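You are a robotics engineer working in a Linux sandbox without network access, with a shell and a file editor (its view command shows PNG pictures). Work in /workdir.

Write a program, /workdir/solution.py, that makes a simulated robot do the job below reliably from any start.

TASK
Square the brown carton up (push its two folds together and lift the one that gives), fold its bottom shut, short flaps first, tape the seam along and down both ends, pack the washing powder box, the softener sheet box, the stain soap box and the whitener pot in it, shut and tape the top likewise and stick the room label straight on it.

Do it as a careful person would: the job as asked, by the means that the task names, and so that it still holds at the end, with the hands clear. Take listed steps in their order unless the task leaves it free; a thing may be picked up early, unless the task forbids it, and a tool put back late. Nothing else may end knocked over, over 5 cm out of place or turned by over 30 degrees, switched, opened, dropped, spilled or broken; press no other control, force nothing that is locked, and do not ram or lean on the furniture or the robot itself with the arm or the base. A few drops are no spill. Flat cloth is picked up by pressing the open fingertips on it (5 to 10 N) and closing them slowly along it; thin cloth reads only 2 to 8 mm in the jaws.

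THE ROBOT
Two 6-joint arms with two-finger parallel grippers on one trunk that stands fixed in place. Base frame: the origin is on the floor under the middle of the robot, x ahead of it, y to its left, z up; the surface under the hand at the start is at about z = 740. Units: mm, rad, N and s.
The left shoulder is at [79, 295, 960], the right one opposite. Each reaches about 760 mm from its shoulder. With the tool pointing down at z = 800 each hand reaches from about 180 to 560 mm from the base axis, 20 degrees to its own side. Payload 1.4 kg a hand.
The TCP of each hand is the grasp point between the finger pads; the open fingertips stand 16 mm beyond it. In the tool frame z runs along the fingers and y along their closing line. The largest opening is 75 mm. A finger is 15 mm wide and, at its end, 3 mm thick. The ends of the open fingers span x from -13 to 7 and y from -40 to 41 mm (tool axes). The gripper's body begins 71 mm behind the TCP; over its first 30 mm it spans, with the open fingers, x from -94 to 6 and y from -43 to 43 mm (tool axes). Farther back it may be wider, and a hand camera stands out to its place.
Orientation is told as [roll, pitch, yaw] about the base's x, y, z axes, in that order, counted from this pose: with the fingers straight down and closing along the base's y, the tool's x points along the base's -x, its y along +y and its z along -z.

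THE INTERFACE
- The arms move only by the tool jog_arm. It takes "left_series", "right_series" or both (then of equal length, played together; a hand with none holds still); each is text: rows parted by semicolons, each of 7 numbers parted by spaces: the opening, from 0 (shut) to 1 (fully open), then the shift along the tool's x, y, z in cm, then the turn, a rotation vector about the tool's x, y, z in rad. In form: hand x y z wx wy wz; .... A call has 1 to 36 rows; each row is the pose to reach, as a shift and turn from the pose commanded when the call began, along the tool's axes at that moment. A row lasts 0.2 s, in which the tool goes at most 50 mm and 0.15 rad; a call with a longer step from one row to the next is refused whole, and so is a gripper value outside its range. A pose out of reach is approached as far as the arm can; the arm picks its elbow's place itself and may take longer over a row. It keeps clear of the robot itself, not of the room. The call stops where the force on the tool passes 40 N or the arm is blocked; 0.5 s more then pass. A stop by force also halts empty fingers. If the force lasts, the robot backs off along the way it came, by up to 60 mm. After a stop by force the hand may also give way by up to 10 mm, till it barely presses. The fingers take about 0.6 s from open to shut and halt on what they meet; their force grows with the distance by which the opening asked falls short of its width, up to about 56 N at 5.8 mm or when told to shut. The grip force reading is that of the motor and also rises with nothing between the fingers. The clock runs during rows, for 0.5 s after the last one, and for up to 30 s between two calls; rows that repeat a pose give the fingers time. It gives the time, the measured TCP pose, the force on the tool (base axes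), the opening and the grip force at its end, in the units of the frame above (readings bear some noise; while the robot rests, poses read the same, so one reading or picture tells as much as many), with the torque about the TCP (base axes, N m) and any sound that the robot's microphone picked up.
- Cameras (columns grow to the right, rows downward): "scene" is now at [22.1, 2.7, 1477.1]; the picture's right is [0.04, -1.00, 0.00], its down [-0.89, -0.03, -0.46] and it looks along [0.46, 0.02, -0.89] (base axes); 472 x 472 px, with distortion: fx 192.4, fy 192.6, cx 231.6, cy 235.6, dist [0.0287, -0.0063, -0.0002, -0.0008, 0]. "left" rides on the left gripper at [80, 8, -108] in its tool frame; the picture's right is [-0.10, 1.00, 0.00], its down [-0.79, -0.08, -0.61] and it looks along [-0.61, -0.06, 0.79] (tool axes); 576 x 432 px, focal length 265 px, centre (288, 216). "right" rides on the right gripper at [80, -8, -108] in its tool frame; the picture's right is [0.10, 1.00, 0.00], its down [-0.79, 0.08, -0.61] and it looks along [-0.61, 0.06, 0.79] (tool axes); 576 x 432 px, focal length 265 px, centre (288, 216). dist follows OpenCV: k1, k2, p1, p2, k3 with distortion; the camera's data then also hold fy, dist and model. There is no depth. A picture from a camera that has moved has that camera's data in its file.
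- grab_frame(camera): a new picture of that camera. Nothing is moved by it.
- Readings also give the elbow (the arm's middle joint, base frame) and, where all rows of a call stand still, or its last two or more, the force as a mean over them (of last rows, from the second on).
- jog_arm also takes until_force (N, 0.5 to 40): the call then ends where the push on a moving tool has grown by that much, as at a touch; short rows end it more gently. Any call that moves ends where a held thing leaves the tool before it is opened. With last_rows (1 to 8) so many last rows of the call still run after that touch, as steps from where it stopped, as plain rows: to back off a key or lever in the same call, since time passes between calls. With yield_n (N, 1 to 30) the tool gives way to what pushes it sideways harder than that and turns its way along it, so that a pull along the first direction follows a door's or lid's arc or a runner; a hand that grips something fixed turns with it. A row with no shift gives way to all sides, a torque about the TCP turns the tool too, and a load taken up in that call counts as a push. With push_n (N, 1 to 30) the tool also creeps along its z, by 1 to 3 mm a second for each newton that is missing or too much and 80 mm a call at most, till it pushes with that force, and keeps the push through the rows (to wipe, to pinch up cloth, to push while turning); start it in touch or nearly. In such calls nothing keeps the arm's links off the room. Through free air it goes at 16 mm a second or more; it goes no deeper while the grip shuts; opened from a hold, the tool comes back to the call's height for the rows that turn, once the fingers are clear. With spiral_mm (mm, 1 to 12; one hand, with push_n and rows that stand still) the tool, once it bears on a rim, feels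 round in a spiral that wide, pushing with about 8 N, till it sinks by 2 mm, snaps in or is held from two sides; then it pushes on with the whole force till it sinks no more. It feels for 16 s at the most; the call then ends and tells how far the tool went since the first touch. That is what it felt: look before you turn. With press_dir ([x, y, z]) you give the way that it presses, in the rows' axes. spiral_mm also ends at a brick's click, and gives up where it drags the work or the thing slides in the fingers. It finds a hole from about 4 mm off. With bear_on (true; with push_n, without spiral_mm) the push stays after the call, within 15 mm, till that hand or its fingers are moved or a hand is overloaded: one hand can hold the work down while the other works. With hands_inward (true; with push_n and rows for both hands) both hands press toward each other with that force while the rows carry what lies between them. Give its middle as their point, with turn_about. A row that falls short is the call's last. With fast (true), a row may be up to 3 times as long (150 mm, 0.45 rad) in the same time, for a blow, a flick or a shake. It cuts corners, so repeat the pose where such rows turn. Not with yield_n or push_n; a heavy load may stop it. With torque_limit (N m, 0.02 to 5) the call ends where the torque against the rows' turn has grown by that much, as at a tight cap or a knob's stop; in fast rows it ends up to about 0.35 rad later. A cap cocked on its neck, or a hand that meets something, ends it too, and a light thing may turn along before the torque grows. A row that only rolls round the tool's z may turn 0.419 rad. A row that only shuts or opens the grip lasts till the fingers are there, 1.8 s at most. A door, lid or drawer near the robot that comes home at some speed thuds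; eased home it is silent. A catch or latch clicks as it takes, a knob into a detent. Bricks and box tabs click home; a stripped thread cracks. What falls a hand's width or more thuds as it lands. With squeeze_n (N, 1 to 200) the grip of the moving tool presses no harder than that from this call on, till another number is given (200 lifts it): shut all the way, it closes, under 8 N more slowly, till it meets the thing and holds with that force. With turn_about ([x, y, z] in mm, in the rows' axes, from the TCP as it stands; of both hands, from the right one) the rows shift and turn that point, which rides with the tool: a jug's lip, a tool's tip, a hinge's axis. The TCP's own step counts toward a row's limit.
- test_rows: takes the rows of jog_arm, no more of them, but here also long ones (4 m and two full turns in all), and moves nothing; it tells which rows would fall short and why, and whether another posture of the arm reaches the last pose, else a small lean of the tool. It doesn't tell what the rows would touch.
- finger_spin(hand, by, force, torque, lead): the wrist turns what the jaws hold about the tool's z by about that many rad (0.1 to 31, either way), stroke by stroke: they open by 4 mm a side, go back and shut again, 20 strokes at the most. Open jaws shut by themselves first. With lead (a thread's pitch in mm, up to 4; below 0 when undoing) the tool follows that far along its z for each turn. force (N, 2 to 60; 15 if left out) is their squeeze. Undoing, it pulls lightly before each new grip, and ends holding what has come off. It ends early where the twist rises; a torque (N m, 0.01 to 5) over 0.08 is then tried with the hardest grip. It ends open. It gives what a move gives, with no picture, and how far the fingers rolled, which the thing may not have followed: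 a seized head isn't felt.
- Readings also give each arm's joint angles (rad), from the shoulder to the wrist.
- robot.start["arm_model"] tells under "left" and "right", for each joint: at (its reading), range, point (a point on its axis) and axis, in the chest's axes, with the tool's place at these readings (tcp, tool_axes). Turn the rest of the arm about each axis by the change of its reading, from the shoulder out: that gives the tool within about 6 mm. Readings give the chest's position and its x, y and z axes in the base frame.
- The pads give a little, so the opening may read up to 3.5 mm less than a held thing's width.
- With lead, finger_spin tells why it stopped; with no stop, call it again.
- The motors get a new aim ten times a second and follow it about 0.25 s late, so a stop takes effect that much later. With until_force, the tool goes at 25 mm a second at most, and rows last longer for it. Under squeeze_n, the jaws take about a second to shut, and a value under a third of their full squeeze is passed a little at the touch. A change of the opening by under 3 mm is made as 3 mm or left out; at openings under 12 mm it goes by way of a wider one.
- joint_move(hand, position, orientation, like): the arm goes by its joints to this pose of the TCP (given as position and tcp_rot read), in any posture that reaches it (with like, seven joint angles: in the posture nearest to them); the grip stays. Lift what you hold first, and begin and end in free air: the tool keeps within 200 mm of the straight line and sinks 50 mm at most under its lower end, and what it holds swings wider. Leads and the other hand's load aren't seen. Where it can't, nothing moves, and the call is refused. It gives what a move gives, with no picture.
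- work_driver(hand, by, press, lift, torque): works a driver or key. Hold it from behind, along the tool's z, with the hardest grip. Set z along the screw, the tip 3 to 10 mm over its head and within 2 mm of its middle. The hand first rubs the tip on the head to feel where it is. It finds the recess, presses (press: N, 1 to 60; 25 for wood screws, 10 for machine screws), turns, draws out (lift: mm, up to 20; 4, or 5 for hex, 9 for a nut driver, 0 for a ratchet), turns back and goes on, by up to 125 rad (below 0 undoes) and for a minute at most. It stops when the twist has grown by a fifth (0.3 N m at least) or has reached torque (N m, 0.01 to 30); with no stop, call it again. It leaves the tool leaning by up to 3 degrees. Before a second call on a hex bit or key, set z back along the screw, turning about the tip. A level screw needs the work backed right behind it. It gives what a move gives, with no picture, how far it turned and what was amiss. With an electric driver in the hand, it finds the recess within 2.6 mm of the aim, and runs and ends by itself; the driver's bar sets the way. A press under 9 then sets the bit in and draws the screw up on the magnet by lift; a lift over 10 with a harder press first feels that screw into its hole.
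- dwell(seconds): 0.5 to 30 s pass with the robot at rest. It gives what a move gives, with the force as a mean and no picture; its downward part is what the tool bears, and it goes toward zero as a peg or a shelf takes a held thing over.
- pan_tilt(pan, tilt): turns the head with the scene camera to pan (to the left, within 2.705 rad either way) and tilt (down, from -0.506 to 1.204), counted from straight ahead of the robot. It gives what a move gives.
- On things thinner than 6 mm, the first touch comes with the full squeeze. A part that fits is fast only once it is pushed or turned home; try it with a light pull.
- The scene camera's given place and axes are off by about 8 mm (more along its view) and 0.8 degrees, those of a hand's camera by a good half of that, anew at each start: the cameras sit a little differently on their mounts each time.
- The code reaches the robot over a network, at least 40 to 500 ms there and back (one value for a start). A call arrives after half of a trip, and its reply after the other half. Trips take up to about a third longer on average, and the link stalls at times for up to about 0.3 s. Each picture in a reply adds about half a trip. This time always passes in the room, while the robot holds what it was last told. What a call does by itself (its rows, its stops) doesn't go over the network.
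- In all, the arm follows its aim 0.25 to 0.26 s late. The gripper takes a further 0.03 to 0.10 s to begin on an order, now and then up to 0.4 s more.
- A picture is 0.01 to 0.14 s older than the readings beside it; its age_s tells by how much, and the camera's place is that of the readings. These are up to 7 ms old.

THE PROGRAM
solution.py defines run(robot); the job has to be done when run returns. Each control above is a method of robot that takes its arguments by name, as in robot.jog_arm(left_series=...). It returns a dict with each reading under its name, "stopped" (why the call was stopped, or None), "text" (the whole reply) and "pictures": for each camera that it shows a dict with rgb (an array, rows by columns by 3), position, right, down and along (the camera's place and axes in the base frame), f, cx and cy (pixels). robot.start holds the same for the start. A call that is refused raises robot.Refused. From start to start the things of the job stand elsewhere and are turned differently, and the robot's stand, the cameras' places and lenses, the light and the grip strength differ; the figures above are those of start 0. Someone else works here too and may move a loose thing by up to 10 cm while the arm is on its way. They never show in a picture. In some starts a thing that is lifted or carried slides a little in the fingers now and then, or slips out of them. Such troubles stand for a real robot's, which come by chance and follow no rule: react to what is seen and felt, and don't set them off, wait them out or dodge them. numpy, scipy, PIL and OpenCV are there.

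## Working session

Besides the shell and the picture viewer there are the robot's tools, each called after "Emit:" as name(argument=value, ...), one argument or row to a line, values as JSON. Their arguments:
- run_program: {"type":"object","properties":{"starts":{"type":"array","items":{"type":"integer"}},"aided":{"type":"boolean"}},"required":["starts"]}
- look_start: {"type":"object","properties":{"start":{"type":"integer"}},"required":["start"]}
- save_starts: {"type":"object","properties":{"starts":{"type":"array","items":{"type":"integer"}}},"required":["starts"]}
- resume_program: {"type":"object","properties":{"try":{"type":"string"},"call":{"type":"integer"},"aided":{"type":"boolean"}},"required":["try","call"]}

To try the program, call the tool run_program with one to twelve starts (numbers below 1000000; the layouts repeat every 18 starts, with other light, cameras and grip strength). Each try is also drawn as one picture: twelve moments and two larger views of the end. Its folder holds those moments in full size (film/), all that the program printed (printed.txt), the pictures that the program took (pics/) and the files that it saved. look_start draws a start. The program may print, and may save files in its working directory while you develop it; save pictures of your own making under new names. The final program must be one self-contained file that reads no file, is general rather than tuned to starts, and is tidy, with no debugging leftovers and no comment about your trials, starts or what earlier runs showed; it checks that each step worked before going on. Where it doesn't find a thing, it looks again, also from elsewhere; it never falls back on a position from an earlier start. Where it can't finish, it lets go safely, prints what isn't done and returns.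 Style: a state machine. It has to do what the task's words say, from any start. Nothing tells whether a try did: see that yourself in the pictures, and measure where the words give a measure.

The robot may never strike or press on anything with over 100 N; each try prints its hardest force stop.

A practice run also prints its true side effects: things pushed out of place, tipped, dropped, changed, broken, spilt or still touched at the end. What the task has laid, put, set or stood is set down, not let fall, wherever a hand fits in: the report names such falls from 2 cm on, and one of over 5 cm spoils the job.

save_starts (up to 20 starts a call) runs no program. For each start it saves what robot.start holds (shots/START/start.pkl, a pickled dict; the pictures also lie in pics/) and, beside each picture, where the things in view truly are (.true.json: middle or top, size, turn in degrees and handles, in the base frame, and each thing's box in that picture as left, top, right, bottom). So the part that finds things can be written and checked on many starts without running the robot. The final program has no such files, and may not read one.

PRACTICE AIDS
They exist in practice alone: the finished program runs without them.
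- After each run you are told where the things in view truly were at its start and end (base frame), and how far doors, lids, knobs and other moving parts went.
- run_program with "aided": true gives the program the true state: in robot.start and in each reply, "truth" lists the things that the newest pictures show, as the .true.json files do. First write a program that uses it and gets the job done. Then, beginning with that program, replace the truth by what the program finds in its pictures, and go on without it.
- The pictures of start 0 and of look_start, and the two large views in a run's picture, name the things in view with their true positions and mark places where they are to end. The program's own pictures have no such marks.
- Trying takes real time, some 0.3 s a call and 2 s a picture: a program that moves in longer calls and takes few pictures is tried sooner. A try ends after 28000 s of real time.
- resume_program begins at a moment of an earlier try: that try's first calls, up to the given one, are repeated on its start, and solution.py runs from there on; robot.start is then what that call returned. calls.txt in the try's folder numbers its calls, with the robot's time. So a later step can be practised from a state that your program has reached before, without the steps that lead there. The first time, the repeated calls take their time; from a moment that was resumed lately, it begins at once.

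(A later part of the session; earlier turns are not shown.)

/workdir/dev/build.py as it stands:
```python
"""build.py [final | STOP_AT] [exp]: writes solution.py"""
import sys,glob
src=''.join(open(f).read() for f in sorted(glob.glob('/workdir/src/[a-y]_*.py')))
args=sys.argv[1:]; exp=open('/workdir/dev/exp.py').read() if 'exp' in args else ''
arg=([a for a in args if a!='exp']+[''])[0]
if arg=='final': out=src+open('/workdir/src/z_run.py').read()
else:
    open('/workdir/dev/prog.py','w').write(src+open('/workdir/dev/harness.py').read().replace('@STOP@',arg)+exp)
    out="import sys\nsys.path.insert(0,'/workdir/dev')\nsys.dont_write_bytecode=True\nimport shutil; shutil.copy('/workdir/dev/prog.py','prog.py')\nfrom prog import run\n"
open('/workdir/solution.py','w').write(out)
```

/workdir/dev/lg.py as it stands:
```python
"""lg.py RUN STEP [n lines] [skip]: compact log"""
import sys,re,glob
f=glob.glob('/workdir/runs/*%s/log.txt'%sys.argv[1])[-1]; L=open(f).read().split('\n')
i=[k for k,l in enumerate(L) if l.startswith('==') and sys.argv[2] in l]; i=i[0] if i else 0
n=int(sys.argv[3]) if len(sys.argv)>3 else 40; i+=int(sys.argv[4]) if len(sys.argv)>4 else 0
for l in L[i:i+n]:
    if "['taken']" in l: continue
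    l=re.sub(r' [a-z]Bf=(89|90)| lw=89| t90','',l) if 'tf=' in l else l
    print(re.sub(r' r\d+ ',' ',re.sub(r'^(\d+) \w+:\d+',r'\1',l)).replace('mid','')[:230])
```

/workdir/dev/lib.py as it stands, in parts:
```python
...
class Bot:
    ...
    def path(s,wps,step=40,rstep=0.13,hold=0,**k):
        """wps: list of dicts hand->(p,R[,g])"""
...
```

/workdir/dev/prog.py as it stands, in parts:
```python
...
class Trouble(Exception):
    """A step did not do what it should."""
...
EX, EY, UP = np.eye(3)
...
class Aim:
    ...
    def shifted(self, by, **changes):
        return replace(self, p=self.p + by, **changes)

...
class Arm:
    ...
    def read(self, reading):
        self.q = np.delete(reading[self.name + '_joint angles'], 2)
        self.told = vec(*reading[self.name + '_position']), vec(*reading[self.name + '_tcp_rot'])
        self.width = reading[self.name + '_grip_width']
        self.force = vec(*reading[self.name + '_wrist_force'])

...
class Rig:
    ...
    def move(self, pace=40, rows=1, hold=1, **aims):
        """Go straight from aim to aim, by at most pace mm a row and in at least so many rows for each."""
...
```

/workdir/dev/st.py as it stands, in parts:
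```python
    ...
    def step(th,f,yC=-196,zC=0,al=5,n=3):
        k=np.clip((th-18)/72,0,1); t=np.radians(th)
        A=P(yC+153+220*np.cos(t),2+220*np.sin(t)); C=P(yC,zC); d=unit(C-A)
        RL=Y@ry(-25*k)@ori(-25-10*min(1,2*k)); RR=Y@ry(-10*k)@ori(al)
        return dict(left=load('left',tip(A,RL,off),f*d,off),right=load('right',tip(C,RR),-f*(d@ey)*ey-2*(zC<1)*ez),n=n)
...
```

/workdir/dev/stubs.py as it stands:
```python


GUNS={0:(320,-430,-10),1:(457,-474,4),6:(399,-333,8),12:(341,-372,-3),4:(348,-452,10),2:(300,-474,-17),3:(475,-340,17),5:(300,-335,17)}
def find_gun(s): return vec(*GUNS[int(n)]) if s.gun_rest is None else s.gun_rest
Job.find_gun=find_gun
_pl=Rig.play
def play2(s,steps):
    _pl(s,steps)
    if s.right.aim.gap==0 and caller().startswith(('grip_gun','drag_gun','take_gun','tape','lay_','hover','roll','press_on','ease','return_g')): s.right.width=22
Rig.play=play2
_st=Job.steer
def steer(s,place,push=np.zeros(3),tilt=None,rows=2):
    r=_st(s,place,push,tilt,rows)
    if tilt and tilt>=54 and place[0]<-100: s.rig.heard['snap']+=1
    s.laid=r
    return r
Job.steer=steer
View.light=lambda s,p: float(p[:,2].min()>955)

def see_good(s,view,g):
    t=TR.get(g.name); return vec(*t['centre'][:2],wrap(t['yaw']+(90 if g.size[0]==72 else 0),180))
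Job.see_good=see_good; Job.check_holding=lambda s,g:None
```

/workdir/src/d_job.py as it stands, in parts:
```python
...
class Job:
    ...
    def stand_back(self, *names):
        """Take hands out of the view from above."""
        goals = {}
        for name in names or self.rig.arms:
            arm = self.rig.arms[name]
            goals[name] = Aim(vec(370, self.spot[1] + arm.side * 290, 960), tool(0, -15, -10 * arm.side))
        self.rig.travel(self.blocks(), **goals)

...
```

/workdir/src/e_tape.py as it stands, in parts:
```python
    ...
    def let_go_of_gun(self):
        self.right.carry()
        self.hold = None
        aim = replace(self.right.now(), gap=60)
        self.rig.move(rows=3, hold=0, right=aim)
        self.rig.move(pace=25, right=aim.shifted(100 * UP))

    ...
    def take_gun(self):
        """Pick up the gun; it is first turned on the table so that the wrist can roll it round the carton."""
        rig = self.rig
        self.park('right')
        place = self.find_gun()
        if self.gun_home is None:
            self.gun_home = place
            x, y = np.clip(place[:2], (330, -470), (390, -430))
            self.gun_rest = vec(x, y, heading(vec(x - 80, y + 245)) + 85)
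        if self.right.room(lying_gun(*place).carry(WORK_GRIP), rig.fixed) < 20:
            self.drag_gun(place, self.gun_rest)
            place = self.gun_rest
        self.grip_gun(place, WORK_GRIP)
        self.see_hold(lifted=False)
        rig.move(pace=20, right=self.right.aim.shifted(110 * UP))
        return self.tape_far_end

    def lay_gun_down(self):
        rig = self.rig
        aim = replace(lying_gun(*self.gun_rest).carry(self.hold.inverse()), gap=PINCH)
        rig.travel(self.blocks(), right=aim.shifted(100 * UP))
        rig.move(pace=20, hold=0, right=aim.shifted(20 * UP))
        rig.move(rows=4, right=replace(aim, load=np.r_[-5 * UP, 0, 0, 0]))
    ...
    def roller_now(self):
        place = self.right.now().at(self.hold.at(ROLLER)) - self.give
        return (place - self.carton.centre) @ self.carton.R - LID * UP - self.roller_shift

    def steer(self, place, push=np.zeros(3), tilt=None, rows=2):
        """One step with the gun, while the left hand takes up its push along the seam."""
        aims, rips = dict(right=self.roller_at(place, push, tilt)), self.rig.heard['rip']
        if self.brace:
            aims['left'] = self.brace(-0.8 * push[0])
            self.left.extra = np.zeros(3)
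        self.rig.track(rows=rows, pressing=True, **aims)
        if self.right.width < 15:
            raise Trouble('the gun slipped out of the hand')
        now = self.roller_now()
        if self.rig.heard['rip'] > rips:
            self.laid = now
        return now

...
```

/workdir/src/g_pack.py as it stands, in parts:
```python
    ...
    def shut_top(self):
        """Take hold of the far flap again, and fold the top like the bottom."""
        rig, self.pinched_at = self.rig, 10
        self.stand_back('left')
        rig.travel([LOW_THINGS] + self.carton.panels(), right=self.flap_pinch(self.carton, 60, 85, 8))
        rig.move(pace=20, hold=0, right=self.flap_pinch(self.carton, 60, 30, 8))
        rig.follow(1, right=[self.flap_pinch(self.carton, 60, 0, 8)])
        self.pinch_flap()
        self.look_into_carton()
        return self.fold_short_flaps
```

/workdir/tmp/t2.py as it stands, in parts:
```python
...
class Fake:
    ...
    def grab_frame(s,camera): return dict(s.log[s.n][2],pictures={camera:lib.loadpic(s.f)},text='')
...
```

```bash
cd /workdir && grep -n "good\|seen" runs/106_start4/log.txt | cut -c1-230 | head -30; python dev/lg.py 106_start4 take_gun 24; ls runs/106_start4/fit_* | tail -8
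```

```text
3:   fit see_good:1745 [321.  232.4   9.3] 10 / 12 F(429,56,790) y-17 t90 
4:   good wash [321.  232.4   9.3] ([328.0, 229.0, 760.0], 9.0)
5:   fit see_good:1745 [314.2 317.    8.4] 12 / 12 F(429,56,790) y-17 t90 
6:   good soft [314.2 317.    8.4] ([315.0, 313.0, 757.0], 9.0)
7:   fit see_good:1745 [257.7 400.4 -81.7] 12 / 12 F(429,56,790) y-17 t90 
8:   good stai [257.7 400.4 -81.7] ([259.0, 397.0, 757.0], 9.0)
9:   fit see_good:1745 [342.1 411.   -0. ] 19 / 24 F(429,56,790) y-17 t90 
10:   good whit [342.1 411.   -0. ] ([344.0, 410.0, 764.0], 9.0)
11:289 pick_good:1794 l[303,230,849] e[-1,1,-1] r0 w75 F6 F(429,56,790) L(301,14,790) y-17 t90 bBf=90 fBf=90 lBf=90 ltf=-57 lw=89
13:   fit see_good:1745 [316.7 239.    8.8] 44 / 62 F(429,56,790) L(301,14,790) y-17 t90 bBf=90 fBf=90 lBf=90 ltf=-57 lw=89
14:   good wash [316.7 239.    8.8] ([328.0, 229.0, 760.0], 9.0)
15:291 pick_good:1801 l[321,241,794] e[-5,1,-1] r1 w75 F4 F(429,56,790) L(301,14,790) y-17 t90 bBf=90 fBf=90 lBf=90 ltf=-57 lw=89 rBf=90
16:292 pick_good:1802 l[324,241,785] e[-2,0,0] r0 w75 F5 F(429,56,790) L(301,14,790) y-17 t90 bBf=90 fBf=90 lBf=90 ltf=-57 lw=89 rBf=90
17:293 pick_good:1802 l[322,241,760] e[-6,1,0] r1 w75 F4 F(429,56,790) L(301,14,790) y-17 t90 bBf=90 fBf=90 lBf=90 ltf=-57 lw=89 rBf=90
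18:294 pick_good:1802 l[330,239,761] e[0,-1,1] r0 w75 F5 F(429,56,790) L(301,14,790) y-17 t90 bBf=90 fBf=90 lBf=90 ltf=-57 lw=89 rBf=90
19:295 pick_good:1802 l[325,241,759] e[-2,0,0] r1 w75 F6 F(429,56,790) L(301,14,790) y-17 t90 bBf=90 fBf=90 lBf=90 ltf=-57 lw=89 rBf=90
20:296 pick_good:1803 l[326,241,759] e[-2,0,-1] r1 w51 F5 F(429,56,790) L(301,14,790) y-17 t90 bBf=90 fBf=90 lBf=90 ltf=-57 lw=89 rBf=90
21:297 pick_good:1811 l[326,241,830] e[-1,1,0] r0 w51 F4 F(429,56,790) L(301,14,790) y-17 t90 bBf=90 fBf=90 lBf=90 ltf=-57 lw=89 rBf=90
36:   seen [403.   -7.6 792. ] yaw -13.3 corner 90.0 [-62,0,0,0] wash[418,16,763]y-18t0 soft[315,313,757]y9t0 stai[259,397,757]y9t0 whit[344,410,764]y9t0
38:311 pick_good:1794 l[296,314,844] e[-1,0,0] r0 w75 F7 F(421,57,790) L(295,9,790) y-14 t90 bBf=90 fBf=90 lBf=89 ltf=-57 lw=89 rBf=89
40:   fit see_good:1745 [300.7 323.4   9.3] 52 / 61 F(421,57,790) L(295,9,790) y-14 t90 bBf=90 fBf=90 lBf=89 ltf=-57 lw=89 rBf=89
41:   good soft [300.7 323.4   9.3] ([315.0, 313.0, 757.0], 9.0)
42:313 pick_good:1801 l[304,324,788] e[-6,-1,-1] r2 w72 F4 F(421,57,790) L(295,9,790) y-14 t90 bBf=90 fBf=90 lBf=89 ltf=-57 lw=89 rBf=89
43:314 pick_good:1802 l[307,325,778] e[-2,0,-1] r1 w72 F4 F(421,57,790) L(295,9,790) y-14 t90 bBf=90 fBf=90 lBf=89 ltf=-57 lw=89 rBf=89
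44:315 pick_good:1802 l[304,324,754] e[-7,-1,-1] r1 w72 F4 F(421,57,790) L(295,9,790) y-14 t90 bBf=90 fBf=90 lBf=89 ltf=-57 lw=89 rBf=89
45:316 pick_good:1802 l[313,325,755] e[-1,0,0] r0 w72 F5 F(421,57,790) L(295,9,790) y-14 t90 bBf=90 fBf=90 lBf=89 ltf=-57 lw=89 rBf=89
46:317 pick_good:1802 l[311,325,754] e[-1,0,0] r1 w72 F6 F(421,57,790) L(295,9,790) y-14 t90 bBf=90 fBf=90 lBf=89 ltf=-57 lw=89 rBf=89
47:318 pick_good:1803 l[310,324,754] e[-2,-1,0] r1 w49 F4 F(421,57,790) L(295,9,790) y-14 t90 bBf=90 fBf=90 lBf=89 ltf=-57 lw=89 rBf=89
48:319 pick_good:1811 l[314,325,826] e[1,0,2] r1 w49 F5 F(421,57,790) L(295,9,790) y-14 t90 bBf=90 fBf=90 lBf=89 ltf=-57 lw=89 rBf=89
62:   seen [407.1  -7.2 792. ] yaw -13.6 corner 90.0 [-65,0,0,0] wash[418,16,763]y-18t0 soft[395,-51,760]y-14t0 stai[259,397,757]y9t0 whit[344,410,764]y9t0
== 440 take_gun clock 791
   fit see_gun:1390 [ 346.5 -439.6   46.1] 97 / 130 F(424,45,790) L(294,10,790) y-19 btf=51 ftf=51 ltf=92 rtf=93
443 r[328,-483,821] e[0,0,0] w74 F3 F(424,45,790) L(294,10,790) y-19 btf=51 ftf=51 ltf=92
   fit see_gun:1390 [ 347.4 -446.2   48.2] 201 / 302 F(424,45,790) L(294,10,790) y-19 btf=51 ftf=51 ltf=92
445 r[329,-487,771] e[-1,3,0] w60 F6 F(424,45,790) L(294,10,790) y-19 btf=51 ftf=51 ltf=92
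446 r[328,-487,746] e[-2,4,0] w60 F3 F(424,45,790) L(294,10,790) y-19 btf=51 ftf=51 ltf=92
447 r[333,-492,748] e[1,0,2] w60 F7 F(424,45,790) L(294,10,790) y-19 btf=51 ftf=51 ltf=92
448 r[331,-491,746] e[0,0,2] w60 F4 F(424,45,790) L(294,10,790) y-19 btf=51 ftf=51 ltf=92
449 r[331,-490,745] e[0,1,1] w22 F5 F(424,45,790) L(294,10,790) y-19 btf=51 ftf=51 ltf=92
   fit see_hold:1450 [ 0.1  0.2 -0.4  0.5  0.4  0.5] 118 / 227 F(424,45,790) L(294,10,790) y-19 btf=51 ftf=51 ltf=92
  # 451 ['stopped in row 6 (right hand): the held thing left the tool; the commanded pose is now the measured one']
452 G[196,-296,47] b-92 roll-90 f[0,0,-2] true[198,-313,-75] F(424,45,790) L(294,10,790) y-19 btf=51 ftf=51 ltf=92
== 452 tape_far_end clock 809
453 joint_move  
455 G[72,21,111] b65 roll5 f[0,-1,-3] (399,-27,790) y-19 btf=51 ftf=51 ltf=92 rtf=93
   fit see_hold:1450 [-1.9 -0.1  0.   0.  -0.4 -0.3] 2 / 227 (399,-27,790) y-19 btf=51 ftf=51 ltf=92 rtf=93
TROUBLE the gun sits badly in the hand

runs/106_start4/fit_373_12_see_carto.jpg
runs/106_start4/fit_382_13_see_carto.jpg
runs/106_start4/fit_426_14_see_carto.jpg
runs/106_start4/fit_440_15_see_carto.jpg
runs/106_start4/fit_442_16_see_gun.jpg
runs/106_start4/fit_444_17_see_gun.jpg
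runs/106_start4/fit_450_18_see_hold.jpg
runs/106_start4/fit_456_19_see_hold.jpg
```

```bash
cd /workdir && ls runs/106_start4 | head -20; grep -n -E "^ *(44[6-9]|45[0-3])\b" runs/106_start4/calls.txt | cut -c1-260; python - <<'EOF'
import pickle,sys
sys.path.insert(0,'runs/106_start4')
EOF
python dev/lg.py 106_start4 fold_short_flaps 62 | cut -c1-200
```

```text
calls.txt
ck_310_pack.pkl
ck_310_pack.sig
ck_331_pack.pkl
ck_331_pack.sig
ck_353_pack.pkl
ck_353_pack.sig
ck_373_shut_top.pkl
ck_373_shut_top.sig
ck_382_fold_short_flaps.pkl
ck_382_fold_short_flaps.sig
ck_426_fold_long_flaps.pkl
ck_426_fold_long_flaps.sig
ck_440_take_gun.pkl
ck_440_take_gun.sig
ck_452_tape_far_end.pkl
ck_452_tape_far_end.sig
data.pkl
film
film.png
446:446 802.1 s jog_arm
447:447 803.0 s jog_arm
448:448 804.0 s jog_arm
449:449 805.9 s jog_arm
450:450 806.0 s grab_frame
451:451 808.4 s jog_arm
452:452 809.4 s jog_arm
453:453 810.2 s joint_move
== 382 fold_short_flaps clock 704
383 l[223,90,902] e[0,1,0] w15 F7 (400,-12,790) y-15 ltf=-57 rtf=-6
384 l[223,89,859] e[-2,1,-1] w2 F3 r[522,-16,888] e[0,0,0] w3 F12 (400,-13,791) y-15 t89 ltf=-57 rtf=-7
385 l[245,86,872] e[-9,5,6] w2 F10 r[524,-18,888] e[2,-2,0] w3 F9 (403,-15,791) y-16 t89 ltf=-44 rtf=-6
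386 l[267,82,887] e[-6,8,8] w2 F5 r[523,-17,887] e[3,-2,0] w3 F6 (402,-14,791) y-16 t89 ltf=-24 rtf=-6
387 l[298,70,890] e[6,3,3] w2 F6 r[523,-17,889] e[3,-2,1] w3 F11 (403,-14,791) y-15 t89 rtf=-6
388 l[293,66,892] e[6,-2,4] w30 F5 r[521,-15,888] e[1,-1,1] w3 F12 (400,-13,791) y-15 t89 ltf=10 rtf=-6
389 l[291,70,881] e[4,-1,2] w60 F6 r[521,-15,888] e[1,-1,1] w3 F3 (400,-13,791) y-15 ltf=20 rtf=-6
390 l[299,67,877] e[5,-3,6] w74 F5 r[519,-13,888] e[-2,2,1] w3 F6 (400,-13,791) y-15 ltf=30 rtf=-6
391 l[309,66,868] e[6,-3,3] w74 F7 r[519,-13,888] e[-3,4,2] w3 F9 (400,-13,790) y-15 ltf=42 rtf=-6
392 l[318,64,856] e[5,-3,3] w75 F7 r[521,-15,888] e[-3,4,2] w3 F10 (400,-13,791) y-15 t89 ltf=55 rtf=-7
393 l[322,64,840] e[2,-2,2] w75 F5 r[522,-15,888] e[-3,5,2] w3 F10 (400,-13,791) y-15 t89 ltf=71 rtf=-7
394 l[324,63,824] e[3,-2,1] w75 F7 r[522,-15,888] e[-3,5,3] w3 F11 (400,-13,790) y-15 ltf=86 rtf=-7
395 l[314,67,799] e[-6,2,-6] w75 F6 r[523,-16,888] e[-2,5,3] w3 F11 (400,-13,790) y-15 ltf=111 rtf=-7
396 l[307,68,786] e[-13,4,-8] w75 F6 r[524,-18,888] e[0,3,3] w3 F6 (400,-13,790) y-15 ltf=127 rtf=-7
397 l[322,64,796] e[-5,3,-3] w61 F4 r[525,-20,888] e[2,0,3] w3 F8 (401,-14,790) y-15 ltf=118 rtf=-7
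398 l[321,66,796] e[-3,4,-4] w50 F5 r[524,-18,887] e[3,0,2] w3 F7 (402,-14,790) y-15 ltf=125 rtf=-6
399 l[318,66,799] e[-2,4,-4] w36 F5 r[525,-18,887] e[5,-2,1] w3 F9 (404,-14,790) y-15 ltf=135 rtf=-6
400 l[315,66,798] e[-4,5,-5] w27 F6 r[525,-18,887] e[7,-3,1] w3 F12 (405,-14,790) y-15 ltf=146 rtf=-6
401 dwell  (405,-14,790) y-15 ltf=149 rtf=-5
  # 402 ['stopped in row 1 (left hand): the held thing left the tool; the commanded pose is now the measured one']
403 r[524,-17,885] e[-2,1,-3] w30 F4 (405,-14,790) y-15 ltf=149 rtf=-5
404 r[523,-82,926] e[7,-2,-4] w30 F4 (405,-14,790) y-15 ltf=149 rtf=-5
405 r[535,-62,905] e[0,1,5] w14 F8 (405,-14,790) y-15 ltf=149 rtf=-5
406 r[528,-61,899] e[8,-1,-1] w13 F11 l[311,67,795] e[-5,5,-6] w24 F7 (405,-14,790) y-15 ltf=151
407 r[505,-60,896] e[7,-5,-3] w13 F12 l[314,69,796] e[-3,7,-6] w24 F6 (403,-14,790) y-17 ltf=150 rtf=14
408 r[488,-57,890] e[4,-6,-5] w13 F12 l[314,70,796] e[-3,9,-7] w24 F5 (402,-15,790) y-17 ltf=150 rtf=27
409 r[478,-60,889] e[5,-11,0] w13 F9 l[312,72,795] e[-5,12,-8] w24 F6 (397,-17,790) y-20 ltf=150 rtf=30
410 r[472,-54,882] e[4,-6,6] w13 F9 l[310,72,796] e[-6,15,-9] w24 F11 (396,-16,790) y-20 ltf=150 rtf=38
411 r[480,-54,869] e[6,0,9] w25 F9 l[310,72,795] e[-8,18,-10] w24 F10 (395,-16,790) y-20 ltf=151 rtf=46
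412 r[487,-59,855] e[8,4,12] w55 F10 l[308,72,794] e[-12,21,-12] w24 F9 (392,-18,790) y-21 ltf=152 rtf=71
413 r[494,-61,831] e[14,6,10] w75 F8 l[308,71,793] e[-15,22,-15] w24 F9 (392,-18,790) y-21 ltf=153 rtf=112
414 r[499,-64,821] e[19,8,15] w75 F8 l[307,71,793] e[-19,25,-18] w24 F8 (392,-18,790) y-21 ltf=153 rtf=130
415 r[486,-68,805] e[12,5,7] w55 F8 l[309,66,793] e[-20,23,-19] w24 F7 (395,-21,790) y-20 ltf=152 rtf=135
416 r[486,-68,807] e[9,5,8] w40 F5 l[310,67,794] e[-21,23,-20] w24 F4 (395,-21,790) y-19 ltf=151 rtf=138
  # 417 ['stopped in row 2 (right hand): the held thing left the tool; the commanded pose is now the measured one']
418 r[491,-70,810] e[9,3,11] w24 F9 l[312,67,797] e[-21,22,-19] w25 F7 (395,-22,790) y-20 ltf=151 rtf=153
419 r[492,-70,809] e[9,1,12] w24 F10 l[312,66,797] e[-21,21,-19] w25 F7 (395,-22,791) y-20 ltf=151 rtf=153
420 dwell  (396,-22,791) y-20 ltf=150 rtf=153
421 l[322,62,795] e[5,-3,3] w75 F8 r[489,-66,820] e[-3,1,4] w75 F13 (399,-25,790) y-19 ltf=115 rtf=115
422 l[343,44,915] e[3,4,-3] w75 F6 r[467,-44,939] e[-2,-1,-7] w75 F9 (399,-25,790) y-19 ltf=92 rtf=93
423 joint_move  
424 joint_move  
   fit see_carto:1227 [ -5.8 -19.4  -5.1   0. ] 70 / 85 (399,-25,790) y-19 ltf=92 rtf=93
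   seen [397.8 -20.5 792. ] yaw -19.6 corner 90.0 [88,88,0,0] wash[416,7,763]y-24t0 soft[387,-59,760]y-19t0 stai[397,-59,786]y70t0 whit[413,7,799]y9t0
== 426 fold_long_flaps clock 769
427 l[435,83,902] e[1,2,0] w8 F4 r[362,-124,900] e[0,-1,-2] w1 F6 (399,-25,790) y-19 ltf=92 rtf=93
428 l[424,62,895] e[-2,2,-3] w2 F8 r[366,-102,895] e[-3,-1,-3] w1 F7 (399,-25,790) y-19 ltf=92 rtf=93
429 l[426,53,895] e[2,5,-5] w2 F9 r[373,-92,897] e[-1,-3,-3] w1 F8 (399,-27,790) y-19 btf=4 ftf=5 ltf=92 rtf=93
430 l[426,42,896] e[8,8,-3] w2 F7 r[380,-81,898] e[1,-5,-1] w1 F11 (399,-27,790) y-19 btf=14 ftf=13 ltf=92 rtf=93
431 l[421,28,892] e[12,9,-3] w2 F8 r[383,-67,891] e[1,-4,-1] w1 F11 (399,-27,790) y-19 btf=27 ftf=27 ltf=92 rtf=93
432 l[416,16,883] e[14,9,-1] w2 F9 r[386,-55,882] e[2,-4,0] w1 F10 (399,-27,790) y-19 btf=43 ftf=41 ltf=92 rtf=93
433 l[413,7,872] e[18,10,1] w2 F10 r[389,-47,870] e[2,-3,0] w1 F9 (399,-27,790) y-19 btf=59 ftf=57 ltf=92 rtf=93
434 l[402,-5,857] e[12,4,1] w2 F8 r[392,-41,857] e[3,-3,1] w1 F9 (399,-27,790) y-19 btf=75 ftf=77 ltf=92 rtf=93
435 l[393,-7,843] e[2,0,0] w2 F9 r[391,-39,844] e[2,-2,0] w1 F8 (399,-27,790) y-19 btf=89 ftf=90 ltf=92 rtf=93
436 l[395,-5,843] e[-3,-1,-1] w2 F9 r[390,-39,843] e[2,-2,-1] w1 F7 (399,-27,790) y-19 btf=89 ftf=90 ltf=92 rtf=93
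437 dwell  (399,-27,790) y-19 btf=90 ftf=90 ltf=92 rtf=93
438 l[436,73,924] e[7,6,-6] w2 F4 r[373,-112,930] e[7,-4,0] w1 F4 (399,-27,790) y-19 btf=51 ftf=51 ltf=92 rtf=93
   fit see_carto:1227 [-1.3 -1.9 -0.2  0. ] 74 / 95 (399,-27,790) y-19 btf=51 ftf=51 ltf=92 rtf=93
   seen [396.6 -22.4 792. ] yaw -19.8 corner 90.0 [90,90,52,52] wash[416,5,763]y-24t0 soft[386,-61,760]y-19t0 stai[396,-61,786]y70t0 whit[413,5,799]y9t0
```

View /workdir/runs/106_start4/film.png

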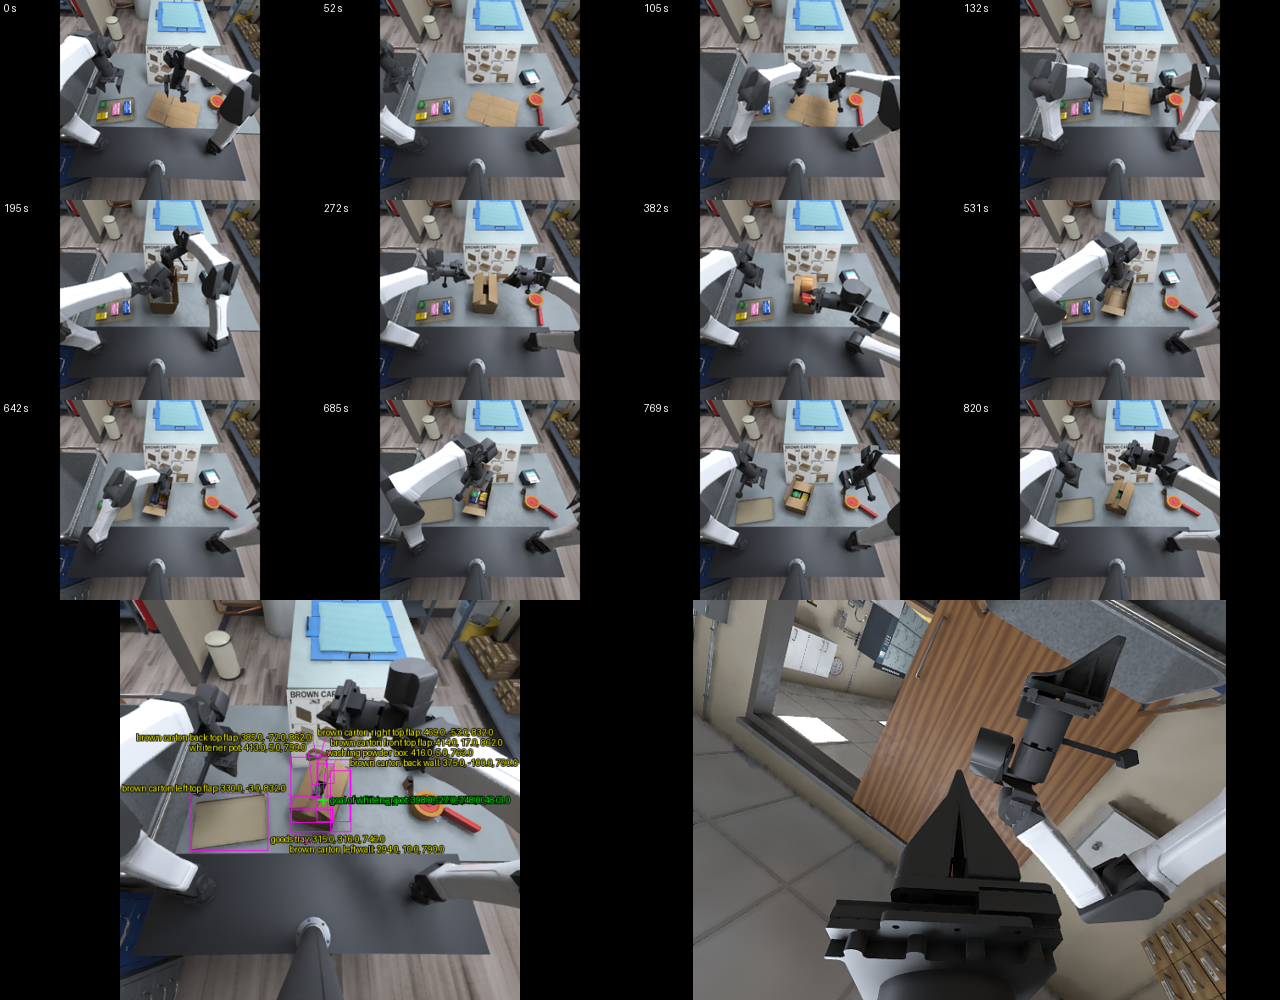

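```bash
cd /workdir && grep -H "grip_gun" runs/08[5-9]*/log.txt runs/09*/log.txt runs/10*/log.txt 2>/dev/null | grep -E " w2[0-9] " | cut -c1-120 | tail -20; grep -H -B1 -A1 "left the tool" runs/0[6-9]*/log.txt runs/10*/log.txt | grep -E "take_gun" | cut -c1-170 | tail; cat runs/106_start4/printed.txt | head -5; python - <<'EOF'
import pickle,sys
EOF
ls runs/106_start4/pics | tail -5; cat runs/106_start4/pics/$(ls runs/106_start4/pics | grep json | tail -1) | head -c 600
```

```text
runs/087_start4/log.txt:150 grip_gun:1320 r[275,-459,756] e[1,-3,1] r1 w22 F4 F(402,21,864) R(286,-51,864) y177 t90 bBf=
runs/087_start4/log.txt:162 grip_gun:1320 r[336,-492,745] e[-1,-2,0] r0 w22 F5 F(402,21,864) R(286,-51,864) y177 t90 bBf
runs/102_start4/log.txt:448 grip_gun:1410 r[330,-489,744] e[-1,1,0] r0 w22 F4 mid(362,-66,790) y8 t90 fBf=90 ltf=88 lw=8
runs/105_start4/log.txt:448 grip_gun:1420 r[330,-489,744] e[-1,1,-1] r0 w22 F5 F(469,101,790) L(336,86,790) y-28 t90 fBf
runs/106_start4/log.txt:449 grip_gun:1420 r[331,-490,745] e[0,1,1] r0 w22 F5 F(424,45,790) L(294,10,790) y-19 t90 btf=51
runs/106_start4/log.txt-452 take_gun:1471 G[196,-296,47] b-92 roll-90 f[0,0,-2] true[198,-313,-75] F(424,45,790) L(294,10,790) y-19 t90 btf=51 fBf=90 ftf=51 lBf=89 ltf=92
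resume 104_start4/ck_285_pack.sig 0.005
TROUBLE 456 tape_far_end the gun sits badly in the hand mid(399,-27,790) y-19 t90 btf=51 fBf=90 ftf=51 lBf=89 ltf=92 lw=89 rtf=93
pack@285 pack@310 pack@331 pack@353 shut_top@373 fold_short_flaps@382 fold_long_flaps@426 take_gun@440 tape_far_end@452 end@456 clock 820 real 443 mid(399,-27,790) y-19 t90 btf=51 fBf=90 ftf=51 lBf=89 ltf=92 lw=89 rtf=93
489_right.png
495_right.json
495_right.png
501_right.json
501_right.png
{"position": [401.0, -141.9, 1090.8], "right": [-0.8133, 0.3246, -0.483], "down": [-0.567, -0.2554, 0.7832], "along": [0.1309, 0.9107, 0.3918], "f": 264.8, "cx": 288.0, "cy": 216.0, "age_s": 0.093}
```

```bash
cd /workdir && for r in 102 105; do grep -A8 "^448 grip_gun" runs/${r}_start4/log.txt | cut -c1-150; echo; done; grep -l "take_gun" runs/*/log.txt | while read f; do echo $f $(grep -c "^[0-9]* take_gun" $f) $(grep -A1 "left the tool" $f | grep -c take_gun); done | awk '$2>0' | tr '\n' ';'
```

```text
448 grip_gun:1410 r[330,-489,744] e[-1,1,0] r0 w22 F4 mid(362,-66,790) y8 t90 fBf=90 ltf=88 lw=89 rtf=54
  # 449 ['taken']
   fit see_hold:1440 [ 0.5  0.5  1.  -0.1  0.4 -0.3] 115 / 221 mid(362,-66,790) y8 t90 fBf=90 ltf=88 lw=89 rtf=54
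450 take_gun:1461 G[182,-340,27] b34 roll-89 f[0,-1,0] true[184,-347,30] F(350,10,790) R(473,-51,790) y8 t90 fBf=90 ltf=88 lw=89 rtf=54
== 450 tape_far_end clock 797
452 tape_far_:1570 G[44,-5,66] b71 roll-1 f[0,-1,2] true[39,-6,64] mid(361,-51,790) y14 t90 ltf=88 lw=89 rtf=54
  # 453 ['taken']
   fit see_hold:1440 [ 0.5  0.5  0.2 -1.5  0.1  1.2] 123 / 164 mid(361,-51,790) y14 t90 ltf=88 lw=89 rtf=54
455 tape_far_:1572 l[282,15,921] e[-1,3,-3] r1 w60 F7 mid(361,-51,790) y14 t90 fBf=90 lBf=89 ltf=88 lw=89 rtf=54

448 grip_gun:1420 r[330,-489,744] e[-1,1,-1] r0 w22 F5 F(469,101,790) L(336,86,790) y-28 t90 fBf=90 ftf=25 ltf=87 lw=88 rtf=81
  # 449 ['taken']
   fit see_hold:1450 [-0.2  0.7  1.1 -0.1  0.7 -0.3] 113 / 227 F(469,101,790) L(336,86,790) y-28 t90 fBf=90 ftf=25 ltf=87 lw=88 rtf=81
450 take_gun:1471 G[193,-301,27] b64 roll-90 f[0,-1,0] true[197,-308,31] F(469,101,790) L(336,86,790) y-28 t90 fBf=90 ftf=25 ltf=87 lw=88 rtf=81
== 450 tape_far_end clock 807
452 tape_far_:1580 G[51,4,78] b70 roll0 f[0,-1,0] true[46,-2,77] mid(434,32,790) y-28 t90 fBf=90 ftf=25 ltf=87 lw=88 rtf=81
  # 453 ['taken']
   fit see_hold:1450 [ 0.7  0.5  0.  -1.6 -0.7  0.9] 152 / 222 mid(434,32,790) y-28 t90 fBf=90 ftf=25 ltf=87 lw=88 rtf=81
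454 tape_far_:1582 l[333,12,922] e[-2,0,-2] r0 w60 F6 mid(434,32,790) y-28 t90 fBf=90 ftf=25 ltf=87 lw=88 rtf=81

runs/087_start4/log.txt 1 0;runs/102_start4/log.txt 1 0;runs/105_start4/log.txt 1 0;runs/106_start4/log.txt 1 1;
```

```bash
cd /workdir && python - <<'EOF'
p='src/e_tape.py'; s=open(p).read()
s=s.replace("""        rig.move(pace=20, right=self.right.aim.shifted(110 * UP))
        return self.tape_far_end
""","""        rig.move(pace=20, right=self.right.aim.shifted(110 * UP))
        self.check_gun()
        return self.tape_far_end

    def check_gun(self):
        if self.right.width < 15:
            raise Trouble('the gun slipped out of the hand')
""")
s=s.replace("""        if self.right.width < 15:
            raise Trouble('the gun slipped out of the hand')
        now = self.roller_now()""","""        self.check_gun()
        now = self.roller_now()""")
open(p,'w').write(s)
open('src/y_recover.py','w').write('''
    # ------------------------------------------------------------ trouble

    def advance(self, step):
        """Do a step and give the next one. After trouble, that is one from which the job can be taken up again."""
        try:
            return step()
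        except Trouble as trouble:
            print(f'{step.__name__}: {trouble}')
            self.tries[step.__name__] += 1
            if self.tries[step.__name__] > 2 or step != self.take_gun:
                raise
            self.let_go_of_gun()
            return step
''')
p='src/g_pack.py'; s=open(p).read()
s=s.replace("""        rig, self.pinched_at = self.rig, 10
        self.stand_back('left')
""","""        rig, self.pinched_at = self.rig, 10
        rig.settings = dict(squeeze_n=200)
        self.stand_back('left')
""")
open(p,'w').write(s)
EOF
python dev/build.py && FROM=take_gun python dev/dry2.py 4 | tail -3
```

```text
    hover:1525 r room 5
    tape_seam:1606 arms 53
get_ready@0 calibrate@5 place_flat@39 open_carton@48 stand_up@74 square_up@81 fold_short_flaps@91 fold_long_flaps@125 take_gun@138 tape_far_end@156 tape_seam@175 tape_near_end@201 lay_gun_down@218 tip_over@224 turn_upright@245 bend_near_flap_out@252 pack@269 pack@291 pack@310 pack@329 shut_top@348 fold_short_flaps@356 fold_long_flaps@394 take_gun@407 tape_far_end@415 tape_seam@433 tape_near_end@459 lay_gun_down@476 return_gun@482 end@492 clock 948 real 11  
```

Emit:
resume_program(
  try="106_start4",
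  call=440,
  aided=true,
)

```text
start 4: the program ran to its end; ended at 922 s after 98 calls; force stops 0; side effects: kit carton front top is still touched; kit gun is still touched; kit carton back top is still touched; picture: runs/107_start4/film.png
truly, at the start (base frame, mm): brown carton middle [338.0, -48.0, 742.0], turned -110.0 degrees; washing powder box middle [328.0, 229.0, 760.0], turned 9.0 degrees; brown carton inside top [299.0, -34.0, 818.0], turned -110.0 degrees; softener sheet box middle [315.0, 313.0, 757.0], turned 9.0 degrees; stain soap box middle [259.0, 397.0, 757.0], turned 9.0 degrees; whitener pot middle [344.0, 410.0, 764.0], turned 9.0 degrees; room label middle [580.0, -457.0, 815.0], turned -79.0 degrees; brown carton left wall middle [350.0, -15.0, 748.0], turned to 2.0 degrees (shut 90.0, open 0.0); brown carton back wall middle [287.0, -189.0, 751.0], turned to 178.0 degrees (shut 90.0, open 0.0); brown carton front bottom flap middle [257.0, -19.0, 742.0], turned to 0.0 degrees (shut 90.0, open 0.0); brown carton left bottom flap middle [273.0, 13.0, 748.0], turned to 0.0 degrees (shut 90.0, open 0.0); brown carton front top flap middle [419.0, -78.0, 742.0], turned to 0.0 degrees (shut 90.0, open 0.0); brown carton left top flap middle [428.0, -43.0, 748.0], turned to 0.0 degrees (shut 90.0, open 0.0); brown carton back bottom flap middle [206.0, -160.0, 751.0], turned to 0.0 degrees (shut 90.0, open 0.0); brown carton back top flap middle [368.0, -219.0, 751.0], turned to 0.0 degrees (shut 90.0, open 0.0); goods tray middle [315.0, 316.0, 746.0], turned 9.0 degrees
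truly, at the end (base frame, mm): brown carton middle [433.0, 35.0, 790.0], turned -110.0 degrees; washing powder box middle [406.0, 42.0, 763.0], turned -110.0 degrees; brown carton inside top [361.0, 62.0, 748.0], turned -110.0 degrees; softener sheet box middle [339.0, 116.0, 760.0], turned -97.0 degrees; stain soap box middle [339.0, 147.0, 786.0], turned -19.0 degrees; whitener pot middle [412.0, 56.0, 799.0], turned -67.0 degrees; room label middle [580.0, -457.0, 815.0], turned -79.0 degrees; brown carton back top flap middle [269.0, 94.0, 870.0], turned to -32.5 degrees (shut 90.0, open 0.0); red tape gun middle [280.0, 28.0, 896.0], turned -28.0 degrees; brown carton front top flap middle [441.0, 33.0, 875.0], turned to -12.0 degrees (shut 90.0, open 0.0); brown carton back wall middle [288.0, 86.0, 790.0], turned to 91.0 degrees (shut 90.0, open 0.0); brown carton right top flap middle [311.0, -75.0, 854.0], turned to -58.2 degrees (shut 90.0, open 0.0); brown carton right wall middle [322.0, -44.0, 790.0], turned to 89.0 degrees (shut 90.0, open 0.0); brown carton front bottom flap middle [397.0, 49.0, 742.0], turned to 90.0 degrees (shut 90.0, open 0.0); brown carton right bottom flap middle [335.0, -8.0, 745.0], turned to 89.7 degrees (shut 90.0, open 0.0); brown carton left top flap middle [387.0, 130.0, 833.0], turned to 92.3 degrees (shut 90.0, open 0.0)
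truly, parts that move: brown carton left wall turns from 90 (shut) to 0 (open) degrees: 2 at the start, 2 to 89 on the way, 89 at the end; brown carton back wall turns from 90 (shut) to 0 (open) degrees: 178 at the start, 91 to 178 on the way, 91 at the end; brown carton front bottom flap turns from 90 (shut) to 0 (open) degrees: 0 at the start, 0 to 90.2 on the way, 90 at the end; brown carton left bottom flap turns from 90 (shut) to 0 (open) degrees: 0 at the start, 0 to 90 on the way, 89.7 at the end; brown carton front top flap turns from 90 (shut) to 0 (open) degrees: 0 at the start, -12 to 9.3 on the way, -12 at the end; brown carton left top flap turns from 90 (shut) to 0 (open) degrees: 0 at the start, -57.2 to 153.3 on the way, 92.3 at the end; brown carton back bottom flap turns from 90 (shut) to 0 (open) degrees: 0 at the start, 0 to 90.3 on the way, 90 at the end; brown carton back top flap turns from 90 (shut) to 0 (open) degrees: 0 at the start, -32.5 to 2.5 on the way, -32.5 at the end
resume 106_start4/ck_440_take_gun.sig 0.027
tape_seam: the roller does not get on
TROUBLE 538 tape_seam the roller does not get on mid(360,60,790) y-110 t90 bBf=90 btf=-32 fBf=90 ftf=-12 lBf=89 ltf=92 lw=89 rBf=89 rtf=-58
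take_gun@440 tape_far_end@451 tape_seam@469 end@538 clock 922 real 318 mid(360,60,790) y-110 t90 bBf=90 btf=-32 fBf=90 ftf=-12 lBf=89 ltf=92 lw=89 rBf=89 rtf=-58
```

```bash
cd /workdir && head -14 runs/107_start4/log.txt | cut -c1-190
```

```text
== 440 take_gun clock 0
  # 442 ['taken']
   fit see_gun:1390 [ 346.7 -439.7   46.4] 88 / 128 mid(374,2,790) y-41 t90 fBf=90 lBf=89 ltf=92 lw=89 rtf=23
443 grip_gun:1413 r[328,-482,821] e[-1,1,0] r0 w75 F4 F(424,61,790) L(290,75,790) y-41 t90 fBf=90 lBf=89 ltf=92 lw=89 rtf=23
  # 444 ['taken']
   fit see_gun:1390 [ 347.4 -446.4   48.2] 190 / 300 F(424,61,790) L(290,75,790) y-41 t90 fBf=90 lBf=89 ltf=92 lw=89 rtf=23
445 grip_gun:1418 r[329,-486,771] e[-2,4,0] r1 w60 F3 F(424,61,790) L(290,75,790) y-41 t90 fBf=90 lBf=89 ltf=92 lw=89 rtf=23
446 grip_gun:1419 r[328,-487,746] e[-3,4,0] r1 w60 F4 F(424,61,790) L(290,75,790) y-41 t90 fBf=90 lBf=89 ltf=92 lw=89 rtf=23
447 grip_gun:1419 r[334,-493,748] e[1,0,2] r1 w60 F8 F(424,61,790) L(290,75,790) y-41 t90 fBf=90 lBf=89 ltf=92 lw=89 rtf=23
448 grip_gun:1419 r[331,-491,746] e[0,0,2] r1 w60 F4 F(424,61,790) L(290,75,790) y-41 t90 fBf=90 lBf=89 ltf=92 lw=89 rtf=23
449 grip_gun:1420 r[332,-491,746] e[1,1,1] r1 w22 F5 F(424,61,790) L(290,75,790) y-41 t90 fBf=90 lBf=89 ltf=92 lw=89 rtf=23
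  # 450 ['taken']
   fit see_hold:1450 [ 0.2  0.2 -0.8  0.5  0.4  0.5] 123 / 225 F(424,61,790) L(290,75,790) y-41 t90 fBf=90 lBf=89 ltf=92 lw=89 rtf=23
451 take_gun:1471 G[190,-300,25] b15 roll-90 f[0,-1,0] true[195,-308,29] F(424,61,790) L(290,75,790) y-41 t90 fBf=90 lBf=89 ltf=92 lw=89 rtf=23
```

View /workdir/runs/107_start4/film.png

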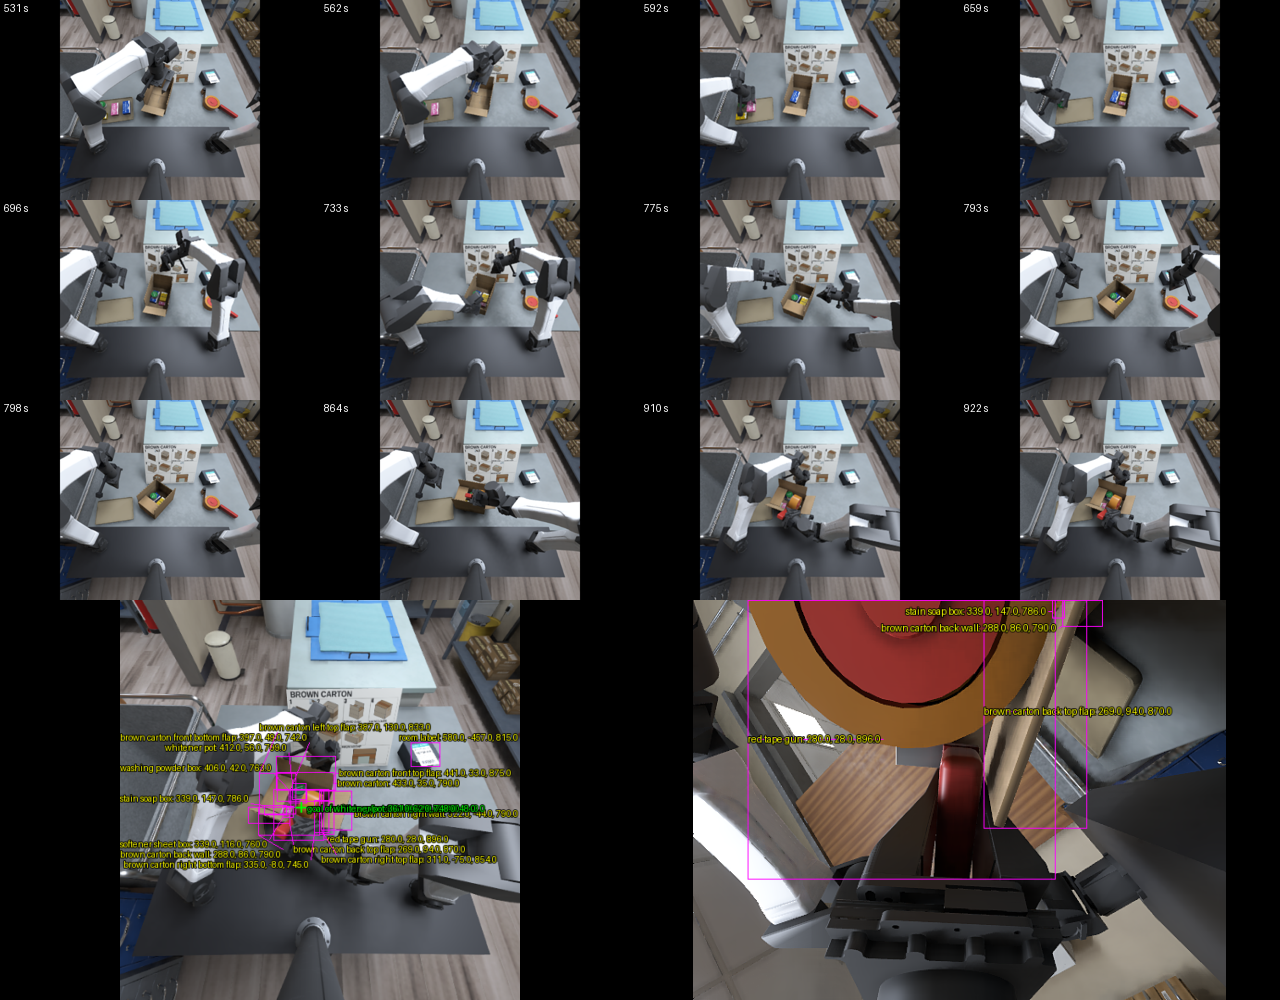

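```bash
cd /workdir && python dev/lg.py 106_start4 shut_top 14 | cut -c1-200; cat > solution.py <<'EOF'
def run(robot):
    for t in robot.start.get('truth', []):
        if t['name'] in ('brown carton','brown carton right top flap','brown carton left top flap'): print(t['name'], t['centre'], t.get('yaw'), t.get('now'))
    print(robot.start['right_position'], robot.start['right_grip_width'], robot.start['left_position'])
    for c in ('scene','right','left'): robot.grab_frame(camera=c)
EOF
```

```text
== 373 shut_top clock 685
375 r[526,-20,970] e[-2,0,3] w60 F13 (404,-17,790) y-14 rtf=-2
376 r[520,-20,914] e[-1,-1,1] w60 F7 (404,-17,790) y-14 rtf=-2
377 r[515,-21,888] e[-2,-3,5] w60 F3 (404,-17,790) y-14 rtf=-2
378 r[519,-16,889] e[1,-1,8] w60 F7 (404,-17,790) y-14 rtf=-2
379 r[522,-16,888] e[4,-1,7] w3 F8 (400,-13,790) y-15 rtf=-6
380 l[311,20,1024] e[-1,0,1] w75 F11 (400,-13,790) y-15 ltf=-57 rtf=-6
   fit see_carto:1227 [-0.1  5.4 -1.3  0.  -4.4] 44 / 123 (400,-13,790) y-15 ltf=-57 rtf=-6
   seen [403.6  -1.1 792. ] yaw -14.5 corner 90.0 [-66,0,0,0] wash[414,20,763]y-20t0 soft[390,-48,761]y-15t0 stai[400,-47,787]y74t0 whit[411,21,799]y13t0
== 382 fold_short_flaps clock 704
383 l[223,90,902] e[0,1,0] w15 F7 (400,-12,790) y-15 ltf=-57 rtf=-6
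384 l[223,89,859] e[-2,1,-1] w2 F3 r[522,-16,888] e[0,0,0] w3 F12 (400,-13,791) y-15 t89 ltf=-57 rtf=-7
```

Emit:
resume_program(
  try="106_start4",
  call=410,
  aided=true,
)

```text
start 4: the program ran to its end; ended at 738 s after 3 calls; force stops 0; side effects: kit carton left is still touched; kit carton left top is still touched; kit carton right top is still touched; picture: runs/108_start4/film.png
truly, at the start (base frame, mm): brown carton middle [338.0, -48.0, 742.0], turned -110.0 degrees; washing powder box middle [328.0, 229.0, 760.0], turned 9.0 degrees; brown carton inside top [299.0, -34.0, 818.0], turned -110.0 degrees; softener sheet box middle [315.0, 313.0, 757.0], turned 9.0 degrees; stain soap box middle [259.0, 397.0, 757.0], turned 9.0 degrees; whitener pot middle [344.0, 410.0, 764.0], turned 9.0 degrees; room label middle [580.0, -457.0, 815.0], turned -79.0 degrees; brown carton left wall middle [350.0, -15.0, 748.0], turned to 2.0 degrees (shut 90.0, open 0.0); brown carton back wall middle [287.0, -189.0, 751.0], turned to 178.0 degrees (shut 90.0, open 0.0); brown carton front bottom flap middle [257.0, -19.0, 742.0], turned to 0.0 degrees (shut 90.0, open 0.0); brown carton left bottom flap middle [273.0, 13.0, 748.0], turned to 0.0 degrees (shut 90.0, open 0.0); brown carton front top flap middle [419.0, -78.0, 742.0], turned to 0.0 degrees (shut 90.0, open 0.0); brown carton left top flap middle [428.0, -43.0, 748.0], turned to 0.0 degrees (shut 90.0, open 0.0); brown carton back bottom flap middle [206.0, -160.0, 751.0], turned to 0.0 degrees (shut 90.0, open 0.0); brown carton back top flap middle [368.0, -219.0, 751.0], turned to 0.0 degrees (shut 90.0, open 0.0); goods tray middle [315.0, 316.0, 746.0], turned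 9.0 degrees
truly, at the end (base frame, mm): brown carton middle [420.0, 57.0, 790.0], turned -20.0 degrees; washing powder box middle [411.0, 17.0, 763.0], turned -25.0 degrees; softener sheet box middle [378.0, -46.0, 760.0], turned -20.0 degrees; stain soap box middle [390.0, -49.0, 786.0], turned 69.0 degrees; whitener pot middle [409.0, 17.0, 799.0], turned 9.0 degrees; brown carton right top flap middle [477.0, -46.0, 864.0], turned to 37.4 degrees (shut 90.0, open 0.0); brown carton left top flap middle [306.0, 17.0, 801.0], turned to 151.5 degrees (shut 90.0, open 0.0); brown carton left wall middle [289.0, 23.0, 790.0], turned to 89.0 degrees (shut 90.0, open 0.0); brown carton left bottom flap middle [325.0, 10.0, 745.0], turned to 89.8 degrees (shut 90.0, open 0.0); brown carton back top flap middle [369.0, -88.0, 876.0], turned to 0.8 degrees (shut 90.0, open 0.0); brown carton right wall middle [499.0, -54.0, 790.0], turned to 89.0 degrees (shut 90.0, open 0.0); brown carton front top flap middle [420.0, 57.0, 876.0], turned to 0.2 degrees (shut 90.0, open 0.0); brown carton back wall middle [369.0, -88.0, 790.0], turned to 91.0 degrees (shut 90.0, open 0.0); brown carton right bottom flap middle [463.0, -42.0, 745.0], turned to 89.8 degrees (shut 90.0, open 0.0); carton leaflet middle [664.0, -112.0, 873.0], turned -88.0 degrees; goods tray middle [315.0, 316.0, 746.0], turned 9.0 degrees
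truly, parts that move: brown carton left wall turns from 90 (shut) to 0 (open) degrees: 2 at the start, 2 to 89 on the way, 89 at the end; brown carton back wall turns from 90 (shut) to 0 (open) degrees: 178 at the start, 91 to 178 on the way, 91 at the end; brown carton front bottom flap turns from 90 (shut) to 0 (open) degrees: 0 at the start, 0 to 90.2 on the way, 90.1 at the end; brown carton left bottom flap turns from 90 (shut) to 0 (open) degrees: 0 at the start, 0 to 90 on the way, 89.8 at the end; brown carton front top flap turns from 90 (shut) to 0 (open) degrees: 0 at the start, 0 to 0.3 on the way, 0.2 at the end; brown carton left top flap turns from 90 (shut) to 0 (open) degrees: 0 at the start, -57.2 to 151.8 on the way, 151.5 at the end; brown carton back bottom flap turns from 90 (shut) to 0 (open) degrees: 0 at the start, 0 to 90.3 on the way, 90.1 at the end; brown carton back top flap turns from 90 (shut) to 0 (open) degrees: 0 at the start, 0 to 0.9 on the way, 0.8 at the end
brown carton [420.0, 57.0, 790.0] -20.0 None
brown carton right top flap [478.0, -46.0, 865.0] None 37.3
brown carton left top flap [306.0, 17.0, 801.0] None 151.5
[465.0, -64.2, 897.1] 13.3 [302.5, 55.7, 814.3]
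```

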